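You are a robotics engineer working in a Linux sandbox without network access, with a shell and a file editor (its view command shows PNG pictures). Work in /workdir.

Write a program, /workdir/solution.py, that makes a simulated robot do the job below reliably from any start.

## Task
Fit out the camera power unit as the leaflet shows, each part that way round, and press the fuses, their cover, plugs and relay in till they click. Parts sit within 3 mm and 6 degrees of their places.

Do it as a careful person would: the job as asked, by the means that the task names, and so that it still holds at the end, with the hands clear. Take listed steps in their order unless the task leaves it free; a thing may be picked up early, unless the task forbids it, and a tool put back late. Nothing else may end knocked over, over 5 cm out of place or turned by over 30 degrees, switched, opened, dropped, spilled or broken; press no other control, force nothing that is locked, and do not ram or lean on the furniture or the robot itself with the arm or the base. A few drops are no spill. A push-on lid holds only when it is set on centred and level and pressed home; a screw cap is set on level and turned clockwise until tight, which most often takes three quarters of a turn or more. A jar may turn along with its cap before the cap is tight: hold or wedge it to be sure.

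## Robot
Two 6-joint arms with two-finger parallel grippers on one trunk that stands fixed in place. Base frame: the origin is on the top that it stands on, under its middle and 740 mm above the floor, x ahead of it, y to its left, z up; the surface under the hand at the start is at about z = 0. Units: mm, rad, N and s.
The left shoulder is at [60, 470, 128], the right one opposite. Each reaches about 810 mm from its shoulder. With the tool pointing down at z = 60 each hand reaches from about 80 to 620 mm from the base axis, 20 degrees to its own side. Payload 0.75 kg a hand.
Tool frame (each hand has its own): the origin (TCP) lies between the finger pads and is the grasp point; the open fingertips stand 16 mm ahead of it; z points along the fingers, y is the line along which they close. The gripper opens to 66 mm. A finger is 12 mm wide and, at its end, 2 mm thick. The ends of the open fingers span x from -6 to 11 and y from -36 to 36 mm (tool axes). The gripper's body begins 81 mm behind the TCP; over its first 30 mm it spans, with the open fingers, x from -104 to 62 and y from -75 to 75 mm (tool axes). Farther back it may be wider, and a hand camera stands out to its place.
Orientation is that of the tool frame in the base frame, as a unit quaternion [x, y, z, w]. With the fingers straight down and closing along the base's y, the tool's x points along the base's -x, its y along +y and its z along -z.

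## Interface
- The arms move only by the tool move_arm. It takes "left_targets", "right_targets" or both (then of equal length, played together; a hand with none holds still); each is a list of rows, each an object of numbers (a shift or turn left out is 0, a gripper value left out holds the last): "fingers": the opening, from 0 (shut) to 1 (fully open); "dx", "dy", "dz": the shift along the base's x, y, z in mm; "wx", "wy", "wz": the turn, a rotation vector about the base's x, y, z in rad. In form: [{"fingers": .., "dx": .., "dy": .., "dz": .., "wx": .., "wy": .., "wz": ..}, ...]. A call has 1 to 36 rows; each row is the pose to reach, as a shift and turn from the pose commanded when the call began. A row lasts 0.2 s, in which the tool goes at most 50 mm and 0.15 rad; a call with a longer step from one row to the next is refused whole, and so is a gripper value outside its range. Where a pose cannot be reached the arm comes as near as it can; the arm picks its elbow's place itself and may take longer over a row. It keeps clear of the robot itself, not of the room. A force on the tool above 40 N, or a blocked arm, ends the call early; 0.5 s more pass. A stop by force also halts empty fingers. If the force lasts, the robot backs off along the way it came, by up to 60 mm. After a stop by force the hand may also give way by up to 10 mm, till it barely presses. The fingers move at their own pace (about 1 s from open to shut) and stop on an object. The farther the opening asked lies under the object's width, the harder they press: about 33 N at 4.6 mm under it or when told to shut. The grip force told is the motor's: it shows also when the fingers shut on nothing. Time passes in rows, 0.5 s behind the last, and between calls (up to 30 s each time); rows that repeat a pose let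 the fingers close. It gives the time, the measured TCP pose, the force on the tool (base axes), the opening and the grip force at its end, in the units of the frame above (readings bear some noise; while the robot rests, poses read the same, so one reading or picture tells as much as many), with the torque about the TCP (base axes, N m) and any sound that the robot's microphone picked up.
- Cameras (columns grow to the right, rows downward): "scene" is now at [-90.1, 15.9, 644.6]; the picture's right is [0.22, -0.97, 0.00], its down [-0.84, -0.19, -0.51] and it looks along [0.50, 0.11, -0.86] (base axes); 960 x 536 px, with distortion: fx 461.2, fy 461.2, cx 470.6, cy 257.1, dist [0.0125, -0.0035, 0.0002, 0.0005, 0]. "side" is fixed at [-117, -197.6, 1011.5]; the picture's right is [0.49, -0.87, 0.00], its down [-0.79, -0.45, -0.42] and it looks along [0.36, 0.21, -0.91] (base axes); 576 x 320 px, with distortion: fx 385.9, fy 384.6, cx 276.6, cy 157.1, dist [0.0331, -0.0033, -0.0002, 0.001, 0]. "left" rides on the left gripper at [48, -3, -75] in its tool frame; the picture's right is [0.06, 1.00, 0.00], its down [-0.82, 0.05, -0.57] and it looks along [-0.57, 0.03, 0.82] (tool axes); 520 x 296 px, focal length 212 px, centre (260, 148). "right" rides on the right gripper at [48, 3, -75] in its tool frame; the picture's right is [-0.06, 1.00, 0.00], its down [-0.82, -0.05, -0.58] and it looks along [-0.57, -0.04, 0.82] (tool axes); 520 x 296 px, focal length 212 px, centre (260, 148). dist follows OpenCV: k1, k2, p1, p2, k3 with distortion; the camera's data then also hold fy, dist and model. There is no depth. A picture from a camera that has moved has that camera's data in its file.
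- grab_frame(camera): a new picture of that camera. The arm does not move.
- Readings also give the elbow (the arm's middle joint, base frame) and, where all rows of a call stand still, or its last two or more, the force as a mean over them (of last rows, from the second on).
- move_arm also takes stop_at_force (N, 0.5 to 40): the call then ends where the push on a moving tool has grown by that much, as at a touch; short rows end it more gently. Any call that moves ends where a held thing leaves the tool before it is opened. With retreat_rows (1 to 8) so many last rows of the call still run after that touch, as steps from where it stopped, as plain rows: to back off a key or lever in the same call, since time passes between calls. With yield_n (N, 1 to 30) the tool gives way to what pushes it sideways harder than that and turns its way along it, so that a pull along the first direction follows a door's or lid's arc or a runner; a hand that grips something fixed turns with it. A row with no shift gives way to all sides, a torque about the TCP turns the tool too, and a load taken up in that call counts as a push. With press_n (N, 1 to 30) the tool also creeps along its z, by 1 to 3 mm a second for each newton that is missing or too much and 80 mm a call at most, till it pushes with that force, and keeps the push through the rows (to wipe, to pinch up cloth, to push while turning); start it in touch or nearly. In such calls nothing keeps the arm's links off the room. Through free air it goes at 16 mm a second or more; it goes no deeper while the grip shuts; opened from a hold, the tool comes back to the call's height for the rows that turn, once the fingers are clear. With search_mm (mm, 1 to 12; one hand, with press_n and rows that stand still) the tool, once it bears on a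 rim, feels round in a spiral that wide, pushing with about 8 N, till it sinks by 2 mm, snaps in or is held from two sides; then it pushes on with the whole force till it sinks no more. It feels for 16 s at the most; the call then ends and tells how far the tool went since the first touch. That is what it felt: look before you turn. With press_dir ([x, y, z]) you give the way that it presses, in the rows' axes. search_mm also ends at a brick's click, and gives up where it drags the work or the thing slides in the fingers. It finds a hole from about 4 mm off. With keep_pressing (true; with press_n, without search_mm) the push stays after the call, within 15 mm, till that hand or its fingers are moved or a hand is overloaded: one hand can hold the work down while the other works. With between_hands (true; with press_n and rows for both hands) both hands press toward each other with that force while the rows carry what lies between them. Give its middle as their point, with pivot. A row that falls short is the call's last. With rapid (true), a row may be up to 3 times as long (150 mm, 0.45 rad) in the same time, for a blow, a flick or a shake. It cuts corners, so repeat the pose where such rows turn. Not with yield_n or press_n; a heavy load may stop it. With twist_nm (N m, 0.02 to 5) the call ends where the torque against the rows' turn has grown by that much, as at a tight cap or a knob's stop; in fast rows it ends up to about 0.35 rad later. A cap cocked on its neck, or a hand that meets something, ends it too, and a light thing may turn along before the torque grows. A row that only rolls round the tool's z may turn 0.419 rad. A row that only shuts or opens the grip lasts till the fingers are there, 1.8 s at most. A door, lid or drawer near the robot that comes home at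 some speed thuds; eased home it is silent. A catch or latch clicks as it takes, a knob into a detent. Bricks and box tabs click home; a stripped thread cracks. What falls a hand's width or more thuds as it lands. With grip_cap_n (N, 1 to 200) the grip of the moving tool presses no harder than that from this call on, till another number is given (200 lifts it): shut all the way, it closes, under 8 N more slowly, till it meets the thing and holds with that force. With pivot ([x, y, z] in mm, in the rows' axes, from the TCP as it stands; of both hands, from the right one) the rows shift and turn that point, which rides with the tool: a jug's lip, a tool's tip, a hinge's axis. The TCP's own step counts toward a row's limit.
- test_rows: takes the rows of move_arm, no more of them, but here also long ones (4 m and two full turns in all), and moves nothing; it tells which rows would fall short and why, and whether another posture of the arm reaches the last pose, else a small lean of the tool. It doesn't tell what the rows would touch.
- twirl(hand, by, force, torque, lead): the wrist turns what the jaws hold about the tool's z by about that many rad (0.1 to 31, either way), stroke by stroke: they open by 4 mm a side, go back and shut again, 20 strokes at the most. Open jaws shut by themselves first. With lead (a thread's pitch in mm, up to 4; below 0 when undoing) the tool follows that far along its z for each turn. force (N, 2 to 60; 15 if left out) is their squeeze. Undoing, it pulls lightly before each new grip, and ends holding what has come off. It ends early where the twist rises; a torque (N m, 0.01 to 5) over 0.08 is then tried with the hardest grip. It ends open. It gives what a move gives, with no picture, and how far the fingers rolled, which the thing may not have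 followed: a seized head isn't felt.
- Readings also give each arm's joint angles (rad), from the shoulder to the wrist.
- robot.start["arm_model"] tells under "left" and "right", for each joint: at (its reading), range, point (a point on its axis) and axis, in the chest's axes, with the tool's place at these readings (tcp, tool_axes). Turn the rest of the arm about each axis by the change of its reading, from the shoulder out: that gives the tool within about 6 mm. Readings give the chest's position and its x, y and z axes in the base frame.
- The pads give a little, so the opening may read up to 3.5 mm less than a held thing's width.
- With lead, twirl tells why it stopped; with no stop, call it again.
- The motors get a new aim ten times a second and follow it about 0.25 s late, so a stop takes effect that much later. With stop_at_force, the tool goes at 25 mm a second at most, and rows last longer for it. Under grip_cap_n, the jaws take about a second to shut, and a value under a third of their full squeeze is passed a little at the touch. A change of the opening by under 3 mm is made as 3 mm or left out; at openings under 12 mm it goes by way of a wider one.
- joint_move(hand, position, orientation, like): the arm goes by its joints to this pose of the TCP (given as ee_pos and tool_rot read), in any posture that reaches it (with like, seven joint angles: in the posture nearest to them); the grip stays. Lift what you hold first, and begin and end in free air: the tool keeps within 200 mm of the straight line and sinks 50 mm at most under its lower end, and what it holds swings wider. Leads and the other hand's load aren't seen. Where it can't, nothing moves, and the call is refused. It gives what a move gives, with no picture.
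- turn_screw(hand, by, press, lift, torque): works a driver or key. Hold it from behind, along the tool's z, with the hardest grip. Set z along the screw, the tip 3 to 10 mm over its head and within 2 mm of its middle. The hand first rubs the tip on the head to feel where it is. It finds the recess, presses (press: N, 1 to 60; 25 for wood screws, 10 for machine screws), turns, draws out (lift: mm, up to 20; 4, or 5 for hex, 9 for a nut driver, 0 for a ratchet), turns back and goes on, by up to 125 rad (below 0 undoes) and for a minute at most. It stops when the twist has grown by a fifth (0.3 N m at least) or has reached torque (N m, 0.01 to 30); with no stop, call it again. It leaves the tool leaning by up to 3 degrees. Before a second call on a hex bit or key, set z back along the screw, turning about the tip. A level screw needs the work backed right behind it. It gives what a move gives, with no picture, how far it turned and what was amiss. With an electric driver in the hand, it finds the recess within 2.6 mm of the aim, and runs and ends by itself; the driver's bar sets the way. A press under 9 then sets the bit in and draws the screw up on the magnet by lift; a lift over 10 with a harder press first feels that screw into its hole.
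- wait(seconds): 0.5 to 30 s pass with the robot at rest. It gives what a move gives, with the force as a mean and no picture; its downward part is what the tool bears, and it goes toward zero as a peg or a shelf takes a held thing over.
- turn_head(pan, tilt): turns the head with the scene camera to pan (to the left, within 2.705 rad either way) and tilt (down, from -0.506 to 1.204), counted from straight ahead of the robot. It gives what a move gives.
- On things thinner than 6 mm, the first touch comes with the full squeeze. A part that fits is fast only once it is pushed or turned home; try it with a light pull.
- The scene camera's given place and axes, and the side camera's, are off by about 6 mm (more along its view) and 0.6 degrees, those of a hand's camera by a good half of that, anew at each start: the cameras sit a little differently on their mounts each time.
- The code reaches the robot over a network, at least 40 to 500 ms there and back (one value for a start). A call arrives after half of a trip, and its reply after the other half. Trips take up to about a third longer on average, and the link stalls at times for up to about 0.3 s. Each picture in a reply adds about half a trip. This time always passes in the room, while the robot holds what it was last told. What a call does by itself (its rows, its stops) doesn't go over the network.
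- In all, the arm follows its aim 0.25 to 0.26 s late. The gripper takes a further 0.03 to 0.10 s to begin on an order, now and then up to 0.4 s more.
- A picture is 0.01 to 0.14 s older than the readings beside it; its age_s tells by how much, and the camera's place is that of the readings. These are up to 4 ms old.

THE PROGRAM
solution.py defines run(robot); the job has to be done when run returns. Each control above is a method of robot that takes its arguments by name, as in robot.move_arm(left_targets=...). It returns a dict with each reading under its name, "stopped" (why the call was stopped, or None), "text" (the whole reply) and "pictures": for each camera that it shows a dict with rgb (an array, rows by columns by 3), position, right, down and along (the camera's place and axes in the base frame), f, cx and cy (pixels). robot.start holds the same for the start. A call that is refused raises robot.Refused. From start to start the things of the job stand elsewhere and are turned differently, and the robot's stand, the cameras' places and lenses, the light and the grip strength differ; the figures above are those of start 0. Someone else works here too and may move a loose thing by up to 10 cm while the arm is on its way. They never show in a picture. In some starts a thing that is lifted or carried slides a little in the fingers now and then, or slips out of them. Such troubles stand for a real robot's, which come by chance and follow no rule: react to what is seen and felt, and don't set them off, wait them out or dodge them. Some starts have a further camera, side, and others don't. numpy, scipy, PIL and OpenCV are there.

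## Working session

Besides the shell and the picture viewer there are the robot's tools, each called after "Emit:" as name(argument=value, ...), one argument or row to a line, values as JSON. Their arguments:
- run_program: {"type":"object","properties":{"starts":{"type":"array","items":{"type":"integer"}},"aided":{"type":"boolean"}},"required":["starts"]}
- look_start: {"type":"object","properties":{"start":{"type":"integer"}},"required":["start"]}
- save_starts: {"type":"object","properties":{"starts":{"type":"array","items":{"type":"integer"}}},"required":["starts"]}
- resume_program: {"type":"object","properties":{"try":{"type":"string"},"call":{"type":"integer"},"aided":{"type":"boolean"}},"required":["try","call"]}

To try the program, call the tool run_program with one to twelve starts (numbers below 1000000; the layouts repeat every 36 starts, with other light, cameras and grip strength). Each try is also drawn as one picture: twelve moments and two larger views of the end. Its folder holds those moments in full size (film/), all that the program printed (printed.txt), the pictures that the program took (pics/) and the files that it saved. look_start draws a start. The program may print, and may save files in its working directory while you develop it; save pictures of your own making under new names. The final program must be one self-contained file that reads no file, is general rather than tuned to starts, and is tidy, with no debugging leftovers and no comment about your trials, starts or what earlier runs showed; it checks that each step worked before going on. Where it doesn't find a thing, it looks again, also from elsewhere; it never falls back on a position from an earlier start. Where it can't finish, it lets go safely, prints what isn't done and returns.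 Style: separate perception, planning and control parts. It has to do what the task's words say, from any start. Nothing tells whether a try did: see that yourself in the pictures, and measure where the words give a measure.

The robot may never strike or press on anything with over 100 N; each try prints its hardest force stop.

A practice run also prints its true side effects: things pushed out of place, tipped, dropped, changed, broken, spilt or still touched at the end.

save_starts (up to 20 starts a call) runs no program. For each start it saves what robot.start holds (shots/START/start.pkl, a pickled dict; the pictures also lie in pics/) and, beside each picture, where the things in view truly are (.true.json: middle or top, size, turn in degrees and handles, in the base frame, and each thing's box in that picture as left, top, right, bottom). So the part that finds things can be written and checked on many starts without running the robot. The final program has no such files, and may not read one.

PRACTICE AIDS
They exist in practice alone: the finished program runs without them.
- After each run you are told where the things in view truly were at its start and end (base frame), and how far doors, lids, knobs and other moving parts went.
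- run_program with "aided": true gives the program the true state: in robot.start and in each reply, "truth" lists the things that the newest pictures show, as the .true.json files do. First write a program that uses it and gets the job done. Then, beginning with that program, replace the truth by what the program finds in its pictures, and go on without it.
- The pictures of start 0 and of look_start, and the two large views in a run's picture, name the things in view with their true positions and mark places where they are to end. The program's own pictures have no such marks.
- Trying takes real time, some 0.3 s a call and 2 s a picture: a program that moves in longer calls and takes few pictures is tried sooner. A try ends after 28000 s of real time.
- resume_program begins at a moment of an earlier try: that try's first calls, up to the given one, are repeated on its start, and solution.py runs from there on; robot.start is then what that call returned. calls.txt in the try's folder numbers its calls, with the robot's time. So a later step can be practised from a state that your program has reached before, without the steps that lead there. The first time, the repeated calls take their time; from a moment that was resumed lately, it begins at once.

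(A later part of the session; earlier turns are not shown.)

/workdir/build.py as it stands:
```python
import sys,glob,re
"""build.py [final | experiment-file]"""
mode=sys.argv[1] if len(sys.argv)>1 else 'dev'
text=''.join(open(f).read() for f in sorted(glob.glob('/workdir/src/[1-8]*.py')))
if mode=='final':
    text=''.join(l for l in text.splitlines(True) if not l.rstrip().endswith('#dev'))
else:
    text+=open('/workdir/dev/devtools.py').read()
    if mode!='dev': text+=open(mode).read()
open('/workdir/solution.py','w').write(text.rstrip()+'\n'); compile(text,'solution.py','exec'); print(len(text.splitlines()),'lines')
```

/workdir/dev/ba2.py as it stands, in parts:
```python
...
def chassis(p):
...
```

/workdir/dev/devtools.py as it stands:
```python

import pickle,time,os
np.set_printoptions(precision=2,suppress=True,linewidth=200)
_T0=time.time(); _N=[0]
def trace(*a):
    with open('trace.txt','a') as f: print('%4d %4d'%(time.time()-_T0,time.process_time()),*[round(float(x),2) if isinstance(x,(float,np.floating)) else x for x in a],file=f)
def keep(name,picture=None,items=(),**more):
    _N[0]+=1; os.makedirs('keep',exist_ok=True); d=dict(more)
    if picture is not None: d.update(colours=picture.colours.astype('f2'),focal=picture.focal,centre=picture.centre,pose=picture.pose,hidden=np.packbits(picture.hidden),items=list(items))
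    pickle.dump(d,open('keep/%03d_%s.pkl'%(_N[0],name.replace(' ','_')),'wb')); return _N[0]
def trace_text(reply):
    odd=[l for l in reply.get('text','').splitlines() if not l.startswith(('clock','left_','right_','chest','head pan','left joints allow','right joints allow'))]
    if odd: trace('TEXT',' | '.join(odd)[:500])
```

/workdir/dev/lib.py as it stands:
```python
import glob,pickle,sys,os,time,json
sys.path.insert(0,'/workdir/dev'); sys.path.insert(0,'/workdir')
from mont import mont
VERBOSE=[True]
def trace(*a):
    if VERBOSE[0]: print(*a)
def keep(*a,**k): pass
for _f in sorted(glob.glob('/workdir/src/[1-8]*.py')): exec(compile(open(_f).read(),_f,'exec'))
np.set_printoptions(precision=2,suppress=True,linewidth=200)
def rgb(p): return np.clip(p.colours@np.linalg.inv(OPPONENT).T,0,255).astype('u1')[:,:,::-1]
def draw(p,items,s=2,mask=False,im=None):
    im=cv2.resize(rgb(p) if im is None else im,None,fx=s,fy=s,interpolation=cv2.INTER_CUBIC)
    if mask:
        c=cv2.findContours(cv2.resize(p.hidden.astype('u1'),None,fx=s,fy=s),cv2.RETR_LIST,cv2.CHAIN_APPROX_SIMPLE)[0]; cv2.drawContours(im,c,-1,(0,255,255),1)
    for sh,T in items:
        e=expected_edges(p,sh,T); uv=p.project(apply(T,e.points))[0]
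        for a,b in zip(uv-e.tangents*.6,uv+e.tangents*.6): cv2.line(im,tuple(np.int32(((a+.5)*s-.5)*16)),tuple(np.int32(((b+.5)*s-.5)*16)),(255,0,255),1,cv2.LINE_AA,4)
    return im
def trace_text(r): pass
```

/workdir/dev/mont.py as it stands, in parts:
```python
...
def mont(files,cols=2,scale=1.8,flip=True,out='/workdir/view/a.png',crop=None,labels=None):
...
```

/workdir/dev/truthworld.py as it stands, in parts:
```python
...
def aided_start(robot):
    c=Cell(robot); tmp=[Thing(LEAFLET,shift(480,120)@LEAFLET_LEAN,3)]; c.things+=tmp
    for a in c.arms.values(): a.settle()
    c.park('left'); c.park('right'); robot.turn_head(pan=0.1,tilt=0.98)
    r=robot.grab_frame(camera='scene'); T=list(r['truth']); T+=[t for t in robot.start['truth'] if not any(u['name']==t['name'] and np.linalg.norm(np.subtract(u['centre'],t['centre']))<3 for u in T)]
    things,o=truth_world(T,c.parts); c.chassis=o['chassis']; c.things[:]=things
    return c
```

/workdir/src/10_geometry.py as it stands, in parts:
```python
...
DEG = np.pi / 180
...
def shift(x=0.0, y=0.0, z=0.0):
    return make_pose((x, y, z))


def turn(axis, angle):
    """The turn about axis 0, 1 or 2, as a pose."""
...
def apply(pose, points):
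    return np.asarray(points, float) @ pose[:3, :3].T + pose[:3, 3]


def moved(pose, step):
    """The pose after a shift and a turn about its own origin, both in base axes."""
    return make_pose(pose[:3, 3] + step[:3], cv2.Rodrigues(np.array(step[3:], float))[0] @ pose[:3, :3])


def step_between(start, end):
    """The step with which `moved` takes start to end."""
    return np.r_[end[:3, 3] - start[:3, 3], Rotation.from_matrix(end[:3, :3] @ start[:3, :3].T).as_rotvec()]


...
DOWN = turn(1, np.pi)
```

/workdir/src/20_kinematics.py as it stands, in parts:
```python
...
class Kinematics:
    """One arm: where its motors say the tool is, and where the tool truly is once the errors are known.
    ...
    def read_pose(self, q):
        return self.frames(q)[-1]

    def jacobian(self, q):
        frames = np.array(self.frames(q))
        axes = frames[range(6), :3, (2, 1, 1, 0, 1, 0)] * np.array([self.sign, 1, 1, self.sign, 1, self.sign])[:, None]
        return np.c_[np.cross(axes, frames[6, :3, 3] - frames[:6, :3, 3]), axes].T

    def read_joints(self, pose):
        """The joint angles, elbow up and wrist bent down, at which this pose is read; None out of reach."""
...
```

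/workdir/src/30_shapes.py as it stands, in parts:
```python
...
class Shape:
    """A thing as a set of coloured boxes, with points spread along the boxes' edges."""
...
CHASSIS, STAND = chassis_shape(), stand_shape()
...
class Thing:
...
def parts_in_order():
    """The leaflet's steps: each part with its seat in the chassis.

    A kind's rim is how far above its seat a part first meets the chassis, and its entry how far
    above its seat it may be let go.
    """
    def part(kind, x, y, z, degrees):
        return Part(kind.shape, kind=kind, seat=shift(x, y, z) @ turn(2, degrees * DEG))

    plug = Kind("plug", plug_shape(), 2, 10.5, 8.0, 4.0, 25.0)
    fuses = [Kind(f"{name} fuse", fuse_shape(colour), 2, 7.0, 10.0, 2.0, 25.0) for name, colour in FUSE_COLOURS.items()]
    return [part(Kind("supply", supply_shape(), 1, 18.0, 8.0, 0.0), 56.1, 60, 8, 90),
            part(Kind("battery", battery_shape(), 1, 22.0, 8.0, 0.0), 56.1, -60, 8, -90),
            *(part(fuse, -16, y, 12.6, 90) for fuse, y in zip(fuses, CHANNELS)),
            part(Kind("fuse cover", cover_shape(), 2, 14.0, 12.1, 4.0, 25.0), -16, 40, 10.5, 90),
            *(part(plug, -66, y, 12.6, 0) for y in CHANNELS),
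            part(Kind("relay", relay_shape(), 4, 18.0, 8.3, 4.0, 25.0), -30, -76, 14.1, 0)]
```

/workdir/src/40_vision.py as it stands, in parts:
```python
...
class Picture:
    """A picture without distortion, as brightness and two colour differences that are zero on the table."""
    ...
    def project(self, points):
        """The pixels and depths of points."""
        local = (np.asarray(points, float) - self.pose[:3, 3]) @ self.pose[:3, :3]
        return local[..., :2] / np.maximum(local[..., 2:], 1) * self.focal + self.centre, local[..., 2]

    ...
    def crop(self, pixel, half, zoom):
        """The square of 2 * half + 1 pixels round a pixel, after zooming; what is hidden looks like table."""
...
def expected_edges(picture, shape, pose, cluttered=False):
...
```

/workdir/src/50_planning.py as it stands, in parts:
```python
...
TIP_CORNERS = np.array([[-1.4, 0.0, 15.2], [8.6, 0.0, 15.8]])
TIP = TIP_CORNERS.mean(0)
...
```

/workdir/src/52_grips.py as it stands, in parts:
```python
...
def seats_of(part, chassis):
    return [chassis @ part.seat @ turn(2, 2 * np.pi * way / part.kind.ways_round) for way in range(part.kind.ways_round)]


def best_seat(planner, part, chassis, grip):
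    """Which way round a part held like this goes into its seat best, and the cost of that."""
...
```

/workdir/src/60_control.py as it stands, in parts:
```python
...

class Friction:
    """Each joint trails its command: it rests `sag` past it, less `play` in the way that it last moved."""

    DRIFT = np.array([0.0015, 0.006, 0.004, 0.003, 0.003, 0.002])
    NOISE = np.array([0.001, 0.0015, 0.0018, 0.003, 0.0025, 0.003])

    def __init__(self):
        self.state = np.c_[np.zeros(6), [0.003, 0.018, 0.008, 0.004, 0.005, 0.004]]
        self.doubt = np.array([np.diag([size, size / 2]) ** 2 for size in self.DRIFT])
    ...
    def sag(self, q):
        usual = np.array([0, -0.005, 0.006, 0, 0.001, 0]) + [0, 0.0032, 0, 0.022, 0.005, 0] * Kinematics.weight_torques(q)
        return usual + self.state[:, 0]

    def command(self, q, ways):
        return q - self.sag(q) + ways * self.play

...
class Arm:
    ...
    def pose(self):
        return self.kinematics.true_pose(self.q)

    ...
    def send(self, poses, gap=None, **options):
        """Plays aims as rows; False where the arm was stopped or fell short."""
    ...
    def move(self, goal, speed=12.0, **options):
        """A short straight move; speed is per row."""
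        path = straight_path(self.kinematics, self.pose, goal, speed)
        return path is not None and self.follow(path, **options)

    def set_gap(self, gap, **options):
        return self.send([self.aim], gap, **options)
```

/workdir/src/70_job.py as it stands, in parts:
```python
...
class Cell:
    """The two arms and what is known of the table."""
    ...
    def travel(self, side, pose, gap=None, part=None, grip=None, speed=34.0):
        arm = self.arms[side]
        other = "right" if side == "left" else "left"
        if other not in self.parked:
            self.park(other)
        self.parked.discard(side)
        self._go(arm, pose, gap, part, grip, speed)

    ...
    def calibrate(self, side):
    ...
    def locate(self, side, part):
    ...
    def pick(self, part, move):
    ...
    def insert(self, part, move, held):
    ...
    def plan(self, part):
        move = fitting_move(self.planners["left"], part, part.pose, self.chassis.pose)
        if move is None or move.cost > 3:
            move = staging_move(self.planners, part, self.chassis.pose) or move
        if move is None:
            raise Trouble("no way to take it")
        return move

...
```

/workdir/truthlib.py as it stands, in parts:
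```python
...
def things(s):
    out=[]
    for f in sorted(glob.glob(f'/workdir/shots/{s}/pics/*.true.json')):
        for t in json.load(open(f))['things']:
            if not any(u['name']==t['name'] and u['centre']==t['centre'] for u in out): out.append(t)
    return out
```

```bash
cd /workdir && sed -i "s/'head pan',/'head pan','stops so far','hardest press',/" dev/devtools.py && grep -v "  view\|TEXT stops so far: [0-9], the hardest at [0-9]* N$\|  chassis" runs/013_start0/trace.txt | sed 's/np.float64//g; s/stops so far: [0-9], the hardest at [0-9]* N//; s/  */ /g' | awk '$1>=253' | cut -c1-200 | grep -v " above \| down \| shut " | head -150
```

```text
 253 17 step 0.5 [ 0.54 0.03 5.31 -0.03 -0.34 -0.19] [ 5.6 -15.1 14.5]
 254 17 held 17.9 0.75 12 [ 0.78 -0. 1.05 0.01 3.57 -0.02]
 254 17 off seat [ 0.92 1.45 5.21 3.62 -0.35 -0.15] [ 5.6 -15.1 14.5]
 271 17 TEXT the left tool went since the first touch: [-1.8, -2.6, 0.1] | 
 272 17 held 17.9 0.87 13 [ 0.44 -0. 0.35 0.05 1.06 -0.11]
 272 17 off seat [-0.15 0.04 5.9 6.66 -2.36 -0.34] [ 0.6 22.7 11.7]
 275 17 inspect 0.22 5 [-0.74 0.18 6.87 6.32 -2.4 -0.64]
 279 17 inspect 0.18 3 [-0.29 0.84 9.86 5.94 -2.11 -1.14]
 284 17 pressed [ 1.93 -1.6 -21.87 -0.27 -0.52 -0.08] [ 0.9 -0.2 22. ] 393.0
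 284 17 tip off [ 2.93 -0.74 -13.01 -0.21 -0.45 0.2 ]
 288 18 inspect 0.04 1 [ 0.4 0.6 12.23 6.07 -1.59 -0.92]
 299 21 located pink fuse left [(0.63), (0.63), (0.58), (0.57), (0.16)] 0.92 49 [157.73 -53.26 2.4 ] [-1. -0.02 0.04] was [158. -50. 3.]
 299 21 pick pink fuse left cost 1.48 gap 33.0 depth 4.7 [-0.66 -0.12 -0.75]
 313 21 held 17.9 1.0 20 [-1.66 0.23 1.66 0.22 -2.49 -0.18]
 326 22 held 17.9 0.88 14 [ 1.2 -0.22 -2.19 -0.08 0.62 -0.09]
 326 22 off seat [ 2.23 0.13 18.55 -0.48 0.07 0.07] [-0.1 -2.3 5. ]
 329 22 held 17.9 1.0 20 [ 1.39 -0.17 -2.21 0.01 1.13 -0.22]
 329 22 off seat [-0.42 -0.01 12.52 -1. 0.32 0.07] [-0.1 -0.3 5.7]
 330 22 step 8.0 [ 0.1 0.53 9.38 -0.52 0.2 0.21] [-8.5 12.1 8.7]
 332 22 step 5.5 [ 0.12 -1.02 9.55 -0.86 -0.29 -0.1 ] [-7.1 9.2 12.2]
 334 22 step 3.0 [ 0.02 -1.69 7.7 -0.84 -0.36 -0.24] [-6.1 8.5 11.8]
 335 22 step 0.5 [-0.05 -2.69 7. -0.94 -0.53 -0.43] [-2.4 6. 14.8]
 336 22 held 17.9 0.87 20 [-1.02 -0.19 -3.85 -0.05 -9.37 -0.14]
 336 22 off seat [ 0.64 0.6 9.03 8.4 -0.59 -0.26] [-2.4 6. 14.8]
 354 22 TEXT the left tool went since the first touch: [-1.1, 1.8, -1.2] | 
 355 22 held 17.9 1.0 19 [ 1.34 0.01 1.02 -0.02 3.47 0.05]
 355 22 off seat [0.48 0.81 8.2 4.62 0.12 5.15] [-0.3 -0.2 6.1]
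 359 22 inspect 0.92 24 [0.02 1.04 8.83 4. 0.4 5.4 ]
 362 23 inspect 0.78 18 [-0.25 -0.17 5.87 5.12 -0.67 4.42]
 366 23 pressed [ 0.98 -4.1 -2. -1.58 -0.71 -0.06] [-1.6 -2.6 33. ] 494.5
 366 23 tip off [ 1.26 -4.57 4.51 -1.43 -0.96 0.1 ]
 370 23 inspect 0.92 23 [-0.42 0.08 7.27 6.98 -0.95 3.04]
 379 26 located plug left [(0.75), (0.5), (0.41), (0.4), (0.29)] 0.92 36 [450.6 128.17 6.38] [-1. 0.01 0.04] was [449. 132. 6.]
 380 27 pick plug left cost 1.03 gap 30.0 depth 10.5 [ 0.01 0.04 -1. ]
 388 27 held 14.4 0.89 16 [-0.65 0.13 1.19 -0.01 -1.6 -0.02]
 403 29 located plug left [(0.7), (0.45), (0.43), (0.42), (0.4)] 0.9 43 [180.86 -59.82 6.48] [-1. 0.02 0.09] was [180. -60. 6.]
 403 29 pick plug left cost 0.59 gap 30.0 depth 10.5 [-0.61 -0.35 -0.71]
 414 29 held 14.4 0.88 7 [-0.51 0.01 -0.88 0. -4.96 0. ]
 422 29 held 14.4 0.75 6 [ 1.25 -0.04 -1.67 -0.02 -0.67 -0.03]
 423 29 off seat [ 1.2 -1.36 16.31 0.06 0.09 -0.53] [-2.2 -2.5 6.3]
 425 29 held 14.4 0.78 7 [-1.18 -0.04 -1.7 -0.02 -4.4 -0.03]
 425 29 off seat [-1.31 -1.47 10.28 -0.25 4.22 0.2 ] [-2.7 10.8 3. ]
 428 29 step 6.0 [-1.81 -0.57 8.95 -0.4 0.14 -0.03] [-7. 0.3 11.2]
 429 29 step 3.5 [-1.8 -0.7 8.85 -0.55 0.13 0.03] [-10.9 11.7 18.1]
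 431 29 step 1.0 [-1.55 -0.77 8.91 -0.94 -0.13 0.1 ] [-11.6 5.8 21. ]
 432 29 held 14.4 0.78 7 [ 0.48 -0.03 -0.67 -0.01 0.02 -0.04]
 432 29 off seat [-1.1 -1.06 9.67 -0.91 -0.29 0.19] [-11.6 5.8 21. ]
 435 29 TEXT the left tool went since the first touch: [-1.3, 0.7, -6.2] | | stopped in row 2 (left hand): it sank and bears again, or is held from two sides; the commanded pose is now the measured on
 435 29 STOP left stopped in row 2 (left hand): it sank and bears again, or is held from two sides; the commanded pose is now the measured one
 436 29 held 14.4 0.56 9 [-0.39 -0.08 -3.57 -0.01 -5.15 -0.08]
 436 29 off seat [-5.43 -0.15 5.54 -0.72 4.65 0.19] [-1.2 -3.9 3. ]
 440 29 inspect 0.59 16 [-4.65 -0.23 5.12 -0.32 4.81 0.19]
 443 30 inspect 0.37 10 [-5.36 -0.24 1.38 0.87 4.56 0.32]
 448 30 TEXT heard: snap | 
 448 30 pressed [ 1.07 -0.23 -1.2 -0.56 -0.58 -0.13] [-0.1 0.7 31.7] 603.0
 448 30 tip off [ 1.61 -1.27 0.72 -0.8 -0.27 -0. ]
 451 30 inspect 0.45 13 [-6.01 -0.33 -0.13 1.38 4.22 0.43]
 462 32 located plug right [(0.58), (0.56), (0.4), (0.34), (0.34)] 0.7 33 [ 346.8 -161.59 6.15] [-1. 0.03 -0.06] was [ 346. -159. 6.]
 463 32 pick plug right cost 4.03 gap 21.0 depth 10.5 [ 0.05 -0.05 -1. ]
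 473 33 held 14.4 0.65 15 [ 0.44 0.05 -0.96 -0.02 0.54 0.06]
 511 35 located plug left [(0.68), (0.42), (0.42), (0.42), (0.35)] 0.93 55 [178.99 -60.46 6.79] [-1. 0.01 0.03] was [180. -60. 6.]
 511 35 pick plug left cost 0.6 gap 30.0 depth 10.5 [-0.58 -0.34 -0.74]
 523 36 held 14.4 0.89 8 [-1.01 0.05 0.23 0.03 -0.89 -0.01]
 533 36 held 14.4 0.88 7 [ 0.88 0.02 -1.32 0.01 1.17 0.01]
 533 36 off seat [ 0.7 0.2 15.37 0.6 -1.88 -0.28] [-0.4 -1.6 6.2]
 536 36 held 14.4 0.75 6 [ 0.18 -0.03 -0.47 -0.01 -0.21 -0.02]
 536 36 off seat [ 1.15 -0.2 10.57 -0.46 0.22 -0.2 ] [ 0.1 -1.9 5.8]
 538 36 step 6.0 [-0.71 0.27 4.16 0.33 0.12 -0. ] [-0.3 10.1 3.8]
 539 36 step 3.5 [ 0.02 -0.13 2.91 -0.01 -0.1 0.24] [-1.7 -1.2 5.7]
 540 36 step 1.0 [-0.04 -0.09 1.96 -0.14 -0.36 0.31] [-1.7 -0.5 9.1]
 541 36 held 14.4 1.0 8 [ 0.18 -0.02 -0.46 -0. -0.11 -0.02]
 541 36 off seat [ 0.44 -0.04 2.75 -0.14 -0.27 0.2 ] [-1.7 -0.5 9.1]
 545 36 inspect 0.9 18 [ 0.27 -0.25 1.51 0.19 0.35 -0.15]
 549 37 inspect 0.66 21 [ 0.15 -0.29 1.13 1.42 -0.31 -0.1 ]
 554 37 TEXT | stopped in row 5 (left hand): the force on the tool passed its limit at 45 N (the readings are from after the stop); the commanded pose is now the measured one
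 554 37 STOP left stopped in row 5 (left hand): the force on the tool passed its limit at 45 N (the readings are from after the stop); the commanded pose is now the measured one
 554 37 pressed [ 2.13 -0.63 -0.13 -0.31 -0.65 0.01] [-0.4 0.7 2.7] 740.1
 555 37 tip off [ 2.98 -0.19 1.84 -0.17 -0.89 0.47]
 558 37 inspect 0.71 20 [ 0.19 -0.29 0.38 1.95 -0.41 -0.91]
 565 38 located relay left [(0.75), (0.69), (0.68), (0.56), (0.18)] 0.8 59 [167. 24.11 13.63] [-1. 0. -0.01] was [167. 27. 14.]
 565 39 pick relay left cost 0.6 gap 42.1 depth 18.0 [ 0.01 0. -1. ]
 578 39 held 26.8 0.79 30 [-0.32 -0.02 -0.89 0.06 1.95 -0.34]
 601 40 located relay left [(0.72), (0.72), (0.72), (0.55), (0.55)] 0.94 84 [159.65 1.42 13.64] [-1. 0. 0.02] was [160. 0. 14.05]
 601 41 pick relay left cost 0.6 gap 42.1 depth 18.0 [-0.68 0. -0.73]
 612 41 held 26.8 0.65 30 [-0.76 0.02 -0.8 0.03 -0.92 0.13]
 621 41 held 26.8 0.66 31 [ 0.63 -0.13 -0.44 0.12 0.96 -0.16]
 621 41 off seat [ 1.39 -0.34 16.34 0.7 -1.51 0.15] [ 1.3 -3.4 5.3]
 624 41 held 26.8 0.66 31 [-0.05 0.06 -0.02 -0.11 -0.03 -0.21]
 624 41 off seat [ 0.08 0.49 10.25 -0.29 -0.03 0.16] [-2.3 9.9 2.5]
 626 41 step 6.3 [-0.1 -0.23 6.25 0.02 -0.07 -0.04] [-2. 6.3 3.6]
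 627 41 step 3.8 [-0.58 -0.3 4.94 -0.08 0.08 -0.08] [-0.9 0.3 6.7]
 629 41 step 1.3 [-0.54 -0.52 3.78 -0.12 -0.28 0.04] [-1.7 1.9 10.4]
 629 41 held 26.8 0.78 36 [ 0.09 -0.05 0.37 -0.18 0.63 -0.15]
 629 41 off seat [ 0.73 -0.36 3.84 -0.48 -1.09 -0.14] [-1.7 1.9 10.4]
 633 41 inspect 0.63 31 [ 0.72 -0.16 5.98 0.01 -1.91 0.01]
 637 41 inspect 0.63 38 [ 0.47 -0.34 4.36 -0.09 -2.19 0.71]
 643 41 pressed [ 2.93 -2.53 -2.47 -1.68 -1.07 0.23] [ 3.6 -7.4 29.9] 850.6
 643 41 tip off [ 3.74 -3.63 2.94 -2.05 -1.32 0.22]
 647 42 inspect 0.38 23 [ 0.59 0.11 7.41 -2.7 -1.97 0.99]
```

View /workdir/runs/013_start0/film.png

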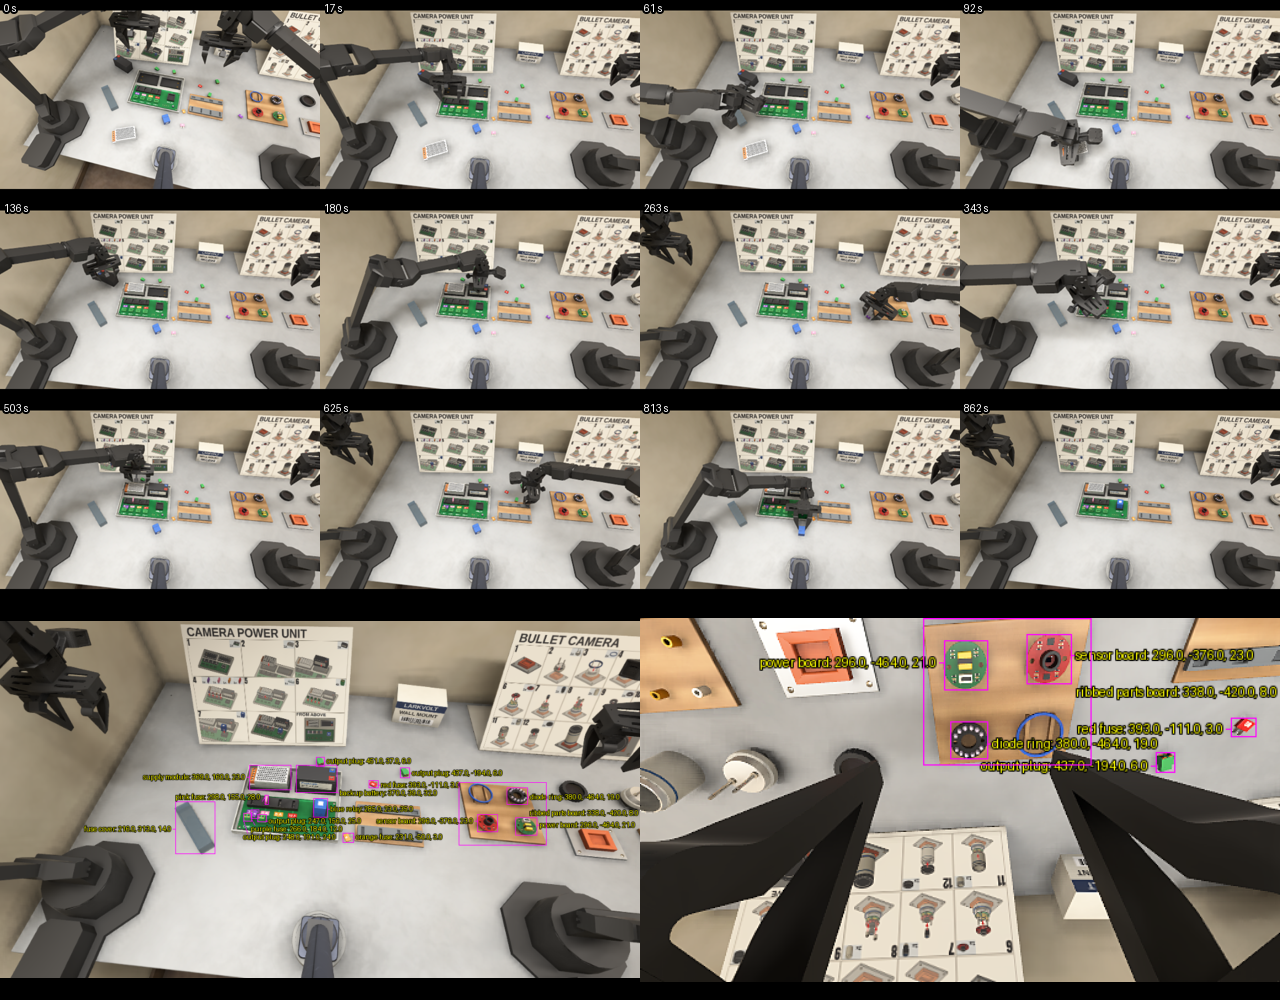

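```bash
cd /workdir && cat >> dev/lib.py <<'E'
def shapes():
    d={p.kind.name:p.shape for p in parts_in_order()}; d.update(chassis=CHASSIS,stand=STAND); return d
def load(f):
    d=pickle.load(open(f,'rb')); c=d['colours'].astype('f4')
    d['p']=Picture(c,d['focal'],d['centre'],d['pose'],np.unpackbits(d['hidden'])[:c.shape[0]*c.shape[1]].reshape(c.shape[:2])>0); return d
def zoomed(p,point,span,items=(),half=150,gain=1.0):
    px,depth=p.project(point); z=2*half/(span*p.focal/depth)
    v=Picture(p.colours,p.focal,p.centre,p.pose).crop(px,half,z); v.colours=v.colours*gain; a=rgb(v).copy()
    for sh,T in items:
        e=expected_edges(p,sh,T)
        for u in v.project(apply(T,e.points))[0]: cv2.circle(a,tuple(np.int32(np.clip(u,-99,999)*16)),14,(255,0,255),-1,cv2.LINE_AA,4)
    return a[::-1,::-1].copy()
E
cat > dev/kv.py <<'E'
"""kv.py run-dir span(0=whole) cols overlay numbers..."""
from lib import *
S=shapes(); run=sys.argv[1]; span=float(sys.argv[2]); ims=[]; lab=[]
for n in sys.argv[5:]:
    for f in sorted(glob.glob(f'{run}/keep/{int(n):03d}_*' if n.isdigit() else f'{run}/keep/*{n}*')):
        d=load(f); it=[(S[k],T) for k,T in d['items'] if T is not None]; ov=it if sys.argv[4]=='1' else []
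        if span: ims.append(zoomed(d['p'],apply(it[0][1],it[0][0].centre),span,ov,120))
        else: ims.append(draw(d['p'],ov,1.5 if int(sys.argv[3])<3 else 1)[::-1,::-1].copy())
        lab.append(os.path.basename(f)[:-4])
mont(ims,int(sys.argv[3]),1,False,labels=lab)
E
ls runs/013_start0/keep | sed 's/.pkl//' | tr '\n' ' ' | cut -c200-; python3 dev/kv.py runs/013_start0 50 6 0 held_purple inspect_purple held_pink inspect_pink
```

```text
held_supply 016_held_supply 017_held_supply 018_held_supply 019_inspect_supply 020_look_battery 021_look_battery 022_above_battery 023_down_battery 024_held_battery 025_held_battery 026_held_battery 027_held_battery 028_held_battery 029_inspect_battery 030_cal_right 031_cal_right 032_cal_right 033_cal_right 034_cal_right 035_cal_right 036_cal_right 037_cal_right 038_cal_right 039_cal_right 040_look_purple_fuse 041_look_purple_fuse 042_above_purple_fuse 043_down_purple_fuse 044_held_purple_fuse 045_look_purple_fuse 046_look_purple_fuse 047_above_purple_fuse 048_down_purple_fuse 049_held_purple_fuse 050_held_purple_fuse 051_held_purple_fuse 052_held_purple_fuse 053_held_purple_fuse 054_inspect_purple_fuse 055_inspect_purple_fuse 056_pressed_purple_fuse 057_inspect_purple_fuse 058_look_pink_fuse 059_look_pink_fuse 060_above_pink_fuse 061_down_pink_fuse 062_held_pink_fuse 063_held_pink_fuse 064_held_pink_fuse 065_held_pink_fuse 066_held_pink_fuse 067_inspect_pink_fuse 068_inspect_pink_fuse 069_pressed_pink_fuse 070_inspect_pink_fuse 071_look_plug 072_look_plug 073_above_plug 074_down_plug 075_held_plug 076_look_plug 077_look_plug 078_above_plug 079_down_plug 080_held_plug 081_held_plug 082_held_plug 083_held_plug 084_held_plug 085_inspect_plug 086_inspect_plug 087_pressed_plug 088_inspect_plug 089_look_plug 090_look_plug 091_above_plug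 092_down_plug 093_held_plug 094_look_plug 095_look_plug 096_above_plug 097_down_plug 098_held_plug 099_held_plug 100_held_plug 101_held_plug 102_inspect_plug 103_inspect_plug 104_pressed_plug 105_inspect_plug 106_look_relay 107_look_relay 108_above_relay 109_down_relay 110_held_relay 111_look_relay 112_look_relay 113_above_relay 114_down_relay 115_held_relay 116_held_relay 117_held_relay 118_held_relay 119_inspect_relay 120_inspect_relay 121_pressed_relay 122_inspect_relay 
```

View /workdir/view/a.png

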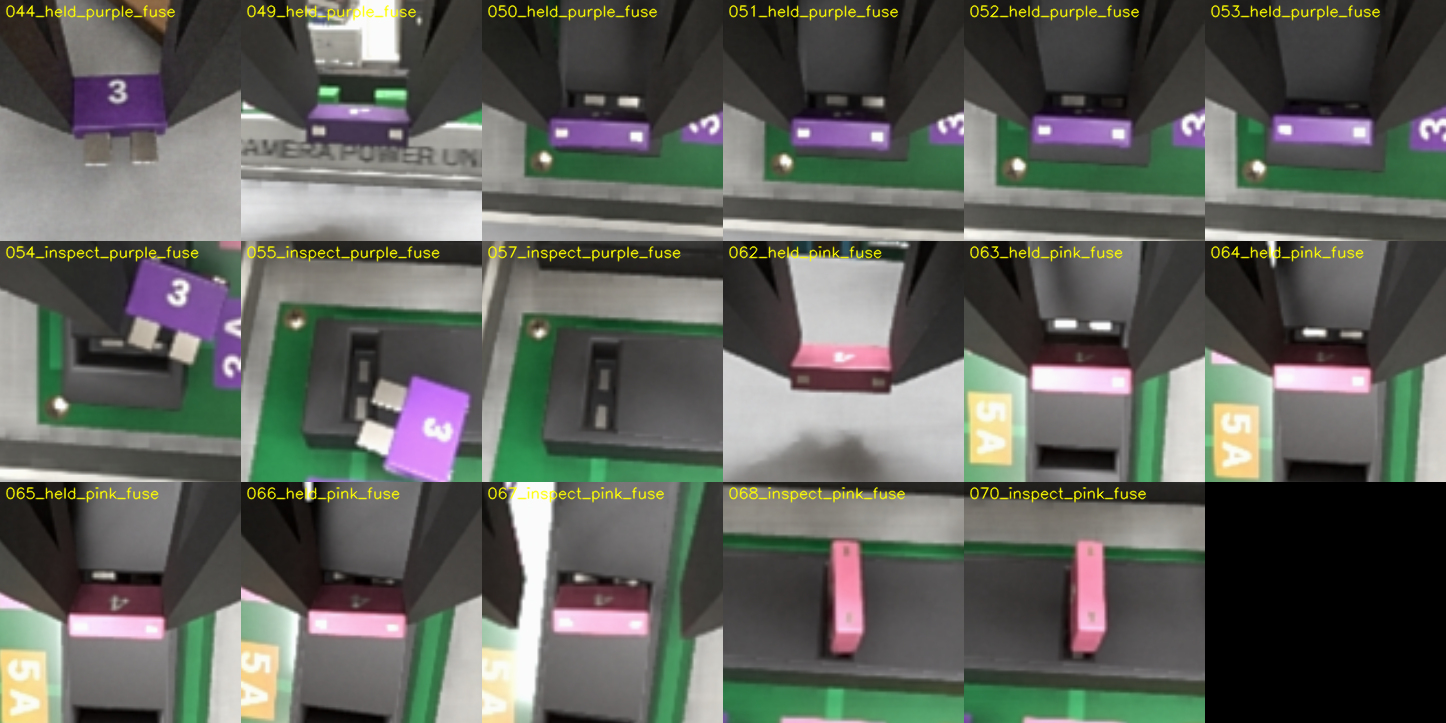

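```bash
cd /workdir && python3 - <<'E'
import sys; sys.path.insert(0,'dev')
from lib import *
ims=[];lab=[]
for n,Y in ((57,91),(70,57),(85,57),(103,57),(119,-11),(120,-11),(10,23),(19,23)):
    f=glob.glob(f'runs/013_start0/keep/{n:03d}_*')[0]; d=load(f); p=d['p']; C=dict(d['items'])['chassis']
    pt=apply(C,[-16,Y,22.6]); px,depth=p.project(pt); z=330/(44*p.focal/depth)
    v=Picture(p.colours,p.focal,p.centre,p.pose).crop(px,165,z); v.colours*=1.5; a=rgb(v).copy()
    for h,col in ((22.6,(255,0,255)),(12.6,(0,255,255)),(17.6,(0,255,0))):
        for x in (-4.6,4.6):
            u=v.project(apply(C,[-16+x,Y,h]))[0]; cv2.circle(a,tuple(np.int32(u)),2,col,-1)
    u=v.project(apply(C,[[-16+x,Y+y,22.6] for x in(-10.5,10.5) for y in(-3.1,3.1)]))[0]
    for w in u: cv2.circle(a,tuple(np.int32(w)),2,(255,0,255),-1)
    ims.append(a[::-1,::-1].copy()); lab.append(str(n))
mont(ims,4,1,False,labels=lab)
E
```

```text
(no output)
```

View /workdir/view/a.png

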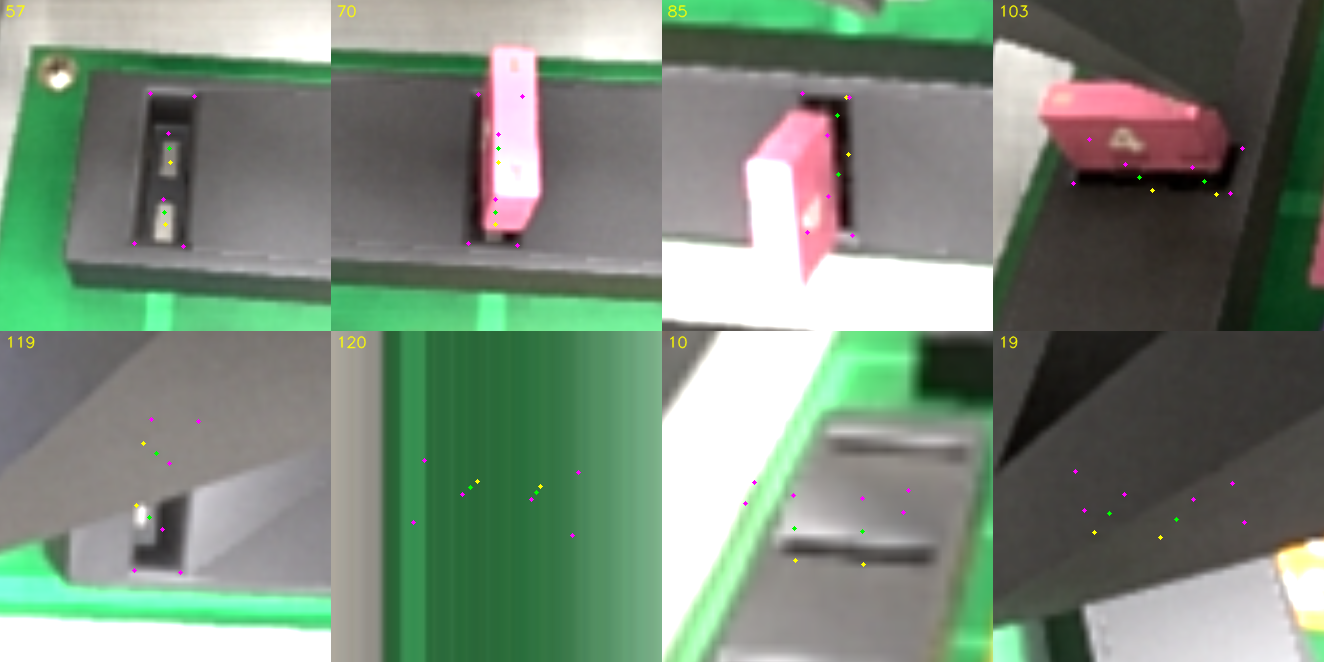

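```bash
cd /workdir && python3 - <<'E'
import sys; sys.path.insert(0,'dev')
from lib import *
k=Kinematics('left')
for f in glob.glob('runs/009*/log.pkl')+glob.glob('runs/010*/log.pkl'):
    d=pickle.load(open(f,'rb'))
    if not(isinstance(d,tuple) and len(d)==2): print(f,type(d),len(d),len(d[0])); continue
    q0,log=d
    if len(log[0])<8: print(f,len(log[0])); continue
    E=np.array([l[1][-1]-l[2] for l in log])*1e-3
    T=np.array([ (k.jacobian(q0+l[2]*1e-3)*np.r_[[1e-3]*3,1,1,1][:,None]).T@np.r_[l[5],l[6]] for l in log])
    print(f)
    for j in range(6):
        A=np.c_[E[:,j],np.ones(len(E))]; c=np.linalg.lstsq(A,T[:,j],rcond=None)[0]; print(j,c,'res',np.std(A@c-T[:,j]).round(2),'sd',T[:,j].std().round(2),E[:,j].std().round(4))
E
```

```text
runs/009_start13/log.pkl
0 [-19.48   0.02] res 0.45 sd 0.45 0.0029
1 [-160.97   -1.9 ] res 0.63 sd 2.36 0.0141
2 [-263.95   -1.1 ] res 1.43 sd 2.12 0.0059
3 [-10.92  -0.1 ] res 0.4 sd 0.4 0.0051
4 [-61.75  -0.14] res 0.35 sd 0.41 0.0035
5 [-5.05 -0.01] res 0.07 sd 0.08 0.0068
runs/009_start12/log.pkl
0 [-65.41   0.04] res 0.45 sd 0.49 0.003
1 [-149.21   -1.54] res 0.65 sd 2.21 0.0142
2 [-327.48   -1.42] res 1.23 sd 1.98 0.0047
3 [-20.52  -0.08] res 0.36 sd 0.37 0.0051
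4 [-21.39  -0.08] res 0.45 sd 0.46 0.004
5 [-4.5  -0.01] res 0.06 sd 0.07 0.0064
runs/010_start1/log.pkl <class 'list'> 86 4
```

```bash
cd /workdir && head -5 runs/013_start0/calls.txt | cut -c1-150 && cat >> dev/devtools.py <<'E'

class Counted:
    """dev: counts the robot's calls"""
    def __init__(s,robot): s._r=robot; s.n=0; s.start=robot.start; s.Refused=robot.Refused
    def __getattr__(s,name):
        f=getattr(s._r,name)
        def g(*a,**k):
            s.n+=1; return f(*a,**k)
        return g
def _arm_state(a): return dict(errors=a.kinematics.errors,mount=a.kinematics.mount,fs=a.friction.state.copy(),fd=a.friction.doubt.copy(),aim=a.aim,q=a.q,gap=a.gap)
def checkpoint(name,c,**more):
    n=getattr(c.robot,'n',-1); os.makedirs('keep',exist_ok=True)
    d=dict(arms={h:_arm_state(a) for h,a in c.arms.items()},cal=set(c.calibrated),parked=set(c.parked),chassis=c.chassis.pose,
           parts=[(p.pose,p.doubt,p.seated,p.done) for p in c.parts],
           others=[([(l,h,(60,60,60)) for l,h in zip(t.shape.low,t.shape.high)] if t.shape is not STAND else 'stand',t.pose,t.doubt) for t in c.things if t is not c.chassis and t not in c.parts],**more)
    pickle.dump(d,open('keep/state_%d.pkl'%n,'wb')); trace('CHECKPOINT',n,name)
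def restore(robot,path):
    d=pickle.load(open(path,'rb')); c=Cell(Counted(robot)); c.chassis.pose=d['chassis']; c.calibrated,c.parked=d['cal'],d['parked']
    for h,s in d['arms'].items():
        a=c.arms[h]; a.kinematics.errors,a.kinematics.mount,a.friction.state,a.friction.doubt,a.aim=s['errors'],s['mount'],s['fs'],s['fd'],s['aim']
    for p,s in zip(c.parts,d['parts']): p.pose,p.doubt,p.seated,p.done=s
    others=[Thing(STAND if b=='stand' else Shape(b),T,u) for b,T,u in d['others']]
    c.stand=next((t for t in others if t.shape is STAND),None)
    c.things[:]=others+[c.chassis]+c.parts
    return c,d
E
python3 - <<'E'
s=open('/workdir/src/60_control.py').read()
s=s.replace('''    def set_gap(''','''    def pushing(self, q, force, point):
        """The aim with which the arm, standing at q, puts a force on what a point of its tool touches."""
        lever = self.kinematics.read_pose(q)[:3, :3] @ point
        torques = self.kinematics.jacobian(q).T @ np.r_[force, np.cross(lever, force)] * ([1] * 6) / 1000
        return self.kinematics.read_pose(self.friction.command(q, np.clip(torques / 0.5, -1, 1)) + torques / STIFFNESS)

    def set_gap(''').replace(" * ([1] * 6)","")
s=s.replace('''class Friction:''','''STIFFNESS = np.array([43.0, 265.0, 227.0, 78.0, 37.0, 10.4])


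class Friction:''')
open('/workdir/src/60_control.py','w').write(s)
s=open('/workdir/src/30_shapes.py').read()
s=s.replace("18.0, 8.0, 0.0), 56.1, 60, 8, 90)","18.0, 10.0, 0.0), 56.1, 60, 6, 90)").replace("22.0, 8.0, 0.0), 56.1, -60, 8, -90)","22.0, 10.0, 0.0), 56.1, -60, 6, -90)")
open('/workdir/src/30_shapes.py','w').write(s)
E
cat dev/truthworld.py > dev/e10.py; cat >> dev/e10.py <<'E'

def run(robot):
    c=aided_start(Counted(robot)); c.calibrate('left'); a=c.arms['left']; k=a.kinematics; log=[]; rng=np.random.default_rng(0)
    for R in (turn(2,np.pi/2)@turn(1,35*DEG)@DOWN, DOWN, turn(2,0.3)@turn(1,-30*DEG)@DOWN):
        goal=shift(330,330,0)@R@shift(*-TIP); low=apply(goal,TIP_CORNERS)[:,2].min(); goal=shift(z=-low)@goal
        point=TIP_CORNERS[apply(goal,TIP_CORNERS)[:,2].argmin()] if R is not DOWN else TIP
        c.travel('left',shift(z=20)@goal,0); a.move(shift(z=3)@goal,5); a.move(shift(z=-1)@goal,3,free=False)
        q=a.q.copy(); p0=a.pose
        for F in [(0,0,-5),(0,0,-12),(0,0,-20),(4,0,-20),(0,4,-20),(-4,0,-20),(0,-4,-20),(0,0,-26),(0,0,-10),(0,0,-3)]:
            aim=a.pushing(q,np.array(F,float),point); a.send([moved(a.aim,step_between(a.aim,aim)*s) for s in (.33,.66,1,1,1,1,1)])
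            log.append((a.q,k.read_joints(a.aim),a.force,a.reply['left_ft_torque'],a.friction.sag(a.q),F))
            trace(F,a.force,step_between(p0,a.pose)*[1,1,1,57,57,57])
        a.move(shift(z=25)@goal,6,free=False)
    pickle.dump(log,open('log.pkl','wb'))
    part=c.parts[3]; c.locate('left',part); move=c.plan(part); trace(move.place)
    held=c.pick(part,move)
    way,_=best_seat(c.planners['left'],part,c.chassis.pose,move.grip); seat=seats_of(part,np.eye(4))[way]
    c.travel('left',shift(z=18)@c.chassis.pose@seat@held,None,part,held,24)
    checkpoint('fuse hover',c,held=held,seat=seat,grip=move.grip.pose)
E
python3 build.py dev/e10.py
```

```text
1 0.9 s joint_move
2 1.8 s joint_move
3 5.9 s move_arm
4 10.4 s move_arm
5 11.7 s turn_head
1481 lines
```

Emit:
run_program(
  starts=[0],
  aided=true,
)

```text
start 0: the program crashed; ended at 202 s after 83 calls; force stops 0; side effects: psu fuse pink is still touched; picture: runs/014_start0/film.png
truly, at the start (base frame, mm): supply module middle [58.0, 185.0, 17.0], turned -68.0 degrees; backup battery middle [425.0, 315.0, 26.0], turned 66.0 degrees; purple fuse middle [262.0, -303.0, 3.0], turned 141.0 degrees; pink fuse middle [158.0, -50.0, 3.0], turned -170.0 degrees; orange fuse middle [231.0, -50.0, 3.0], turned -62.0 degrees; red fuse middle [393.0, -111.0, 3.0], turned -25.0 degrees; output plug middle [449.0, 132.0, 6.0], turned 156.0 degrees; output plug middle [346.0, -159.0, 6.0], turned -103.0 degrees; output plug middle [451.0, 37.0, 6.0], turned -66.0 degrees; output plug middle [437.0, -194.0, 6.0], turned -71.0 degrees; blue relay middle [167.0, 27.0, 14.0], turned 30.0 degrees; fuse cover middle [216.0, 313.0, 14.0], turned -138.0 degrees; fuse stand middle [278.0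, -145.0, 8.0], turned -90.0 degrees; power unit chassis middle [313.0, 100.0, 11.0], turned -90.0 degrees; leaflet middle [594.0, 185.0, 133.0], turned -85.0 degrees; sensor board middle [296.0, -376.0, 23.0], turned -90.0 degrees
truly, at the end (base frame, mm): supply module middle [58.0, 185.0, 17.0], turned -68.0 degrees; backup battery middle [425.0, 315.0, 26.0], turned 66.0 degrees; purple fuse middle [262.0, -303.0, 3.0], turned 141.0 degrees; pink fuse middle [157.0, -50.0, 16.0], turned -81.0 degrees; orange fuse middle [231.0, -50.0, 3.0], turned -62.0 degrees; red fuse middle [393.0, -111.0, 3.0], turned -25.0 degrees; output plug middle [449.0, 132.0, 6.0], turned 156.0 degrees; output plug middle [346.0, -159.0, 6.0], turned -103.0 degrees; output plug middle [451.0, 37.0, 6.0], turned -66.0 degrees; output plug middle [437.0, -194.0, 6.0], turned -71.0 degrees; blue relay middle [167.0, 27.0, 14.0], turned 30.0 degrees; fuse cover middle [216.0, 313.0, 14.0], turned -138.0 degrees; fuse stand middle [278.0, -145.0, 8.0], turned -90.0 degrees; power unit chassis middle [313.0, 100.0, 11.0], turned -90.0 degrees; power board middle [296.0, -464.0, 21.0], turned -90.0 degrees; diode ring middle [380.0, -464.0, 19.0], turned -90.0 degrees
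Traceback (most recent call last):
  File "solution.py", line 1479, in run
    way,_=best_seat(c.planners['left'],part,c.chassis.pose,move.grip); seat=seats_of(part,np.eye(4))[way]
                                                                            ~~~~~~~~~~~~~~~~~~~~~~~~^^^^^
TypeError: list indices must be integers or slices, not NoneType
```

```bash
cd /workdir && cat > dev/tr.sh <<'E'
#!/bin/bash
grep -v "  view" $1/trace.txt | sed 's/np.float64//g; s/  */ /g; s/\[ /[/g; s/ \]/]/g' | cut -c1-${2:-220}
E
chmod +x dev/tr.sh; dev/tr.sh runs/014_start0; tail -2 runs/014_start0/calls.txt | cut -c1-100; python3 - <<'E'
import sys; sys.path.insert(0,'dev')
from lib import *
k=Kinematics('left'); log=pickle.load(open('runs/014_start0/log.pkl','rb'))
E=np.array([l[1]-l[0]+l[4] for l in log]); T=np.array([-(k.jacobian(l[0])*np.r_[[1e-3]*3,1,1,1][:,None]).T@np.r_[l[2],l[3]] for l in log])
for j in range(6):
    A=np.c_[E[:,j],np.ones(len(E))]; c=np.linalg.lstsq(A,T[:,j],rcond=None)[0]; print(j,c,'res',np.std(A@c-T[:,j]).round(2),'sd',T[:,j].std().round(2),E[:,j].std().round(4))
E
```

```text
 38 6 calibration 42 [0.4 1. 0.7 0.4 0.5 1.1 0.6 0.8 0.9 0.7]
 38 6 calibrated left [0.62 -3.37 0. 0. 0. -0.01] [-8.59 3.13 0.71 42.33 -6.59 3.82 -0.17 -1.2 -4.42 -2.1]
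 45 6 (0, 0, -5) [5.8 3.7 15.1] [-0.13 0.1 -0.2 -0.49 -0.11 0.21]
 46 6 (0, 0, -12) [3.9 2.8 24.6] [-0.18 0.03 -0.21 -0.16 -0.33 0.54]
 47 6 (0, 0, -20) [2.5 4.8 33.8] [-0.23 -0.09 -0.32 0.2 -0.47 0.59]
 48 6 (4, 0, -20) [-8.5 -4.2 34.6] [-0.32 -0.04 -0.32 0.13 -0.7 0.67]
 49 6 (0, 4, -20) [0.5 -13.2 31.1] [-0.42 -0.15 -0.22 0.1 -0.42 1.]
 49 6 (-4, 0, -20) [8.2 6.1 25.7] [-0.33 -0.05 -0.12 0.2 -0.47 1.1]
 51 6 (0, -4, -20) [-3.8 13. 30.4] [-0.24 -0.08 -0.22 0.27 -0.5 0.77]
 51 6 (0, 0, -26) [-0.2 -0.5 39.5] [-0.36 -0.17 -0.22 0.36 -0.83 0.54]
 52 6 (0, 0, -10) [-2.6 -0.8 16.4] [-0.25 -0.08 -0.12 0.35 -0.57 0.79]
 53 6 (0, 0, -3) [2.4 -3. 5.9] [-0.43 0.03 -0.02 0.2 -0.63 0.64]
 58 6 (0, 0, -5) [-0.3 -0.5 9.6] [-0.1 -0.01 0. -0. 0.11 -0.]
 59 6 (0, 0, -12) [7.5 -5.6 18.9] [-0.07 0.03 -0.08 -0.22 -0.23 0.01]
 60 6 (0, 0, -20) [1.1 -1.1 21.5] [-0.17 0.03 -0.08 -0.22 -0.23 0.01]
 61 6 (4, 0, -20) [-5.2 -4.3 33.5] [-0.15 0.04 -0.17 -0.34 -0.24 0.01]
 62 6 (0, 4, -20) [5.7 -12.1 20.4] [-0.21 0.03 -0.05 -0.56 -0.24 0.36]
 63 6 (-4, 0, -20) [12.6 1.2 16.9] [-0.2 -0.05 -0. -0.1 -0.46 0.01]
 64 6 (0, -4, -20) [6. 9.4 30.5] [-0.29 -0.22 -0.16 0.35 -0.67 -0.57]
 65 6 (0, 0, -26) [11.1 -7.1 32.2] [-0.25 -0.05 -0.17 -0.34 -0.36 -0.56]
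 66 6 (0, 0, -10) [5.3 -3.6 11.2] [-0.28 -0.05 0.01 -0.22 -0.46 0.01]
 67 6 (0, 0, -3) [-2.3 0.9 5.9] [-0.19 0.03 0.01 -0.11 -0.23 0.01]
 72 6 (0, 0, -5) [-2.5 -1.7 10.4] [0.02 -0.06 0. 0.18 -0.06 -0.67]
 73 6 (0, 0, -12) [0.9 -2.5 13.9] [0.14 -0.01 -0.06 0.03 0.14 -0.7]
 73 6 (0, 0, -20) [5.5 0.2 21.] [0.04 0.11 -0.07 -0.12 0. -0.51]
 74 6 (4, 0, -20) [-1.4 -6.6 27.8] [0.06 0.1 -0.16 -0.47 -0.08 0.]
 75 6 (0, 4, -20) [2.8 -16. 17.3] [0.07 0.08 -0.04 -0.41 0.06 -0.34]
 76 6 (-4, 0, -20) [16.3 0.7 21.1] [0.06 0.18 -0.05 -0.3 0.08 -0.31]
 77 6 (0, -4, -20) [8.8 7. 27.7] [0.05 0.14 -0.17 -0.01 -0.09 -0.84]
 78 6 (0, 0, -26) [7.7 -4.1 23.5] [0.09 0.12 -0.14 -0.2 -0.02 -1.11]
 79 6 (0, 0, -10) [-2.1 5.8 15.4] [0.06 0.1 0.04 -0.25 -0.02 -0.43]
 80 6 (0, 0, -3) [-4.8 6.1 8.7] [0.04 0.1 0.02 -0.16 -0.03 -0.27]
 88 8 located pink fuse left [(0.62), (0.62), (0.59), (0.59), (0.12)] 0.89 39 [163.95 -51.95 3.05] [-1. 0. 0.02] was [158. -50. 3.]
 90 10 [[-0. -0. -1. 189.5]
 [0. -1. 0. 100.]
 [-1. 0. 0. 2.55]
 [0. 0. 0. 1.]]
 90 10 pick pink fuse left cost 0.45 gap 33.0 depth 4.7 [-0.02 -0.01 -1.]
 94 10 above 0.8 20 [0.27 -0.02 -0.25 0. -0.17 -0.23] 0.53
 95 10 down [0.41 -0.28 0.27 0.01 -0.08 -0.24] [0.1 2.5 -4.3]
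 96 10 shut 17.9 33.4 [0.42 -0.98 0.38 -0.09 -0.09 0.11]
 98 10 held 17.9 0.22 7 [-0.93 0.04 1.73 0.01 1.56 -0.04]
82 202.2 s move_arm
83 202.3 s grab_frame
0 [146.82   0.06] res 0.65 sd 1.96 0.0126
1 [216.54  -1.79] res 1.2 sd 2.45 0.0099
2 [303.04   1.17] res 1.79 sd 2.98 0.0079
3 [71.41  0.14] res 0.35 sd 1.49 0.0202
4 [104.87   0.12] res 0.75 sd 1.81 0.0157
5 [ 8.4  -0.07] res 0.11 sd 0.12 0.0055
```

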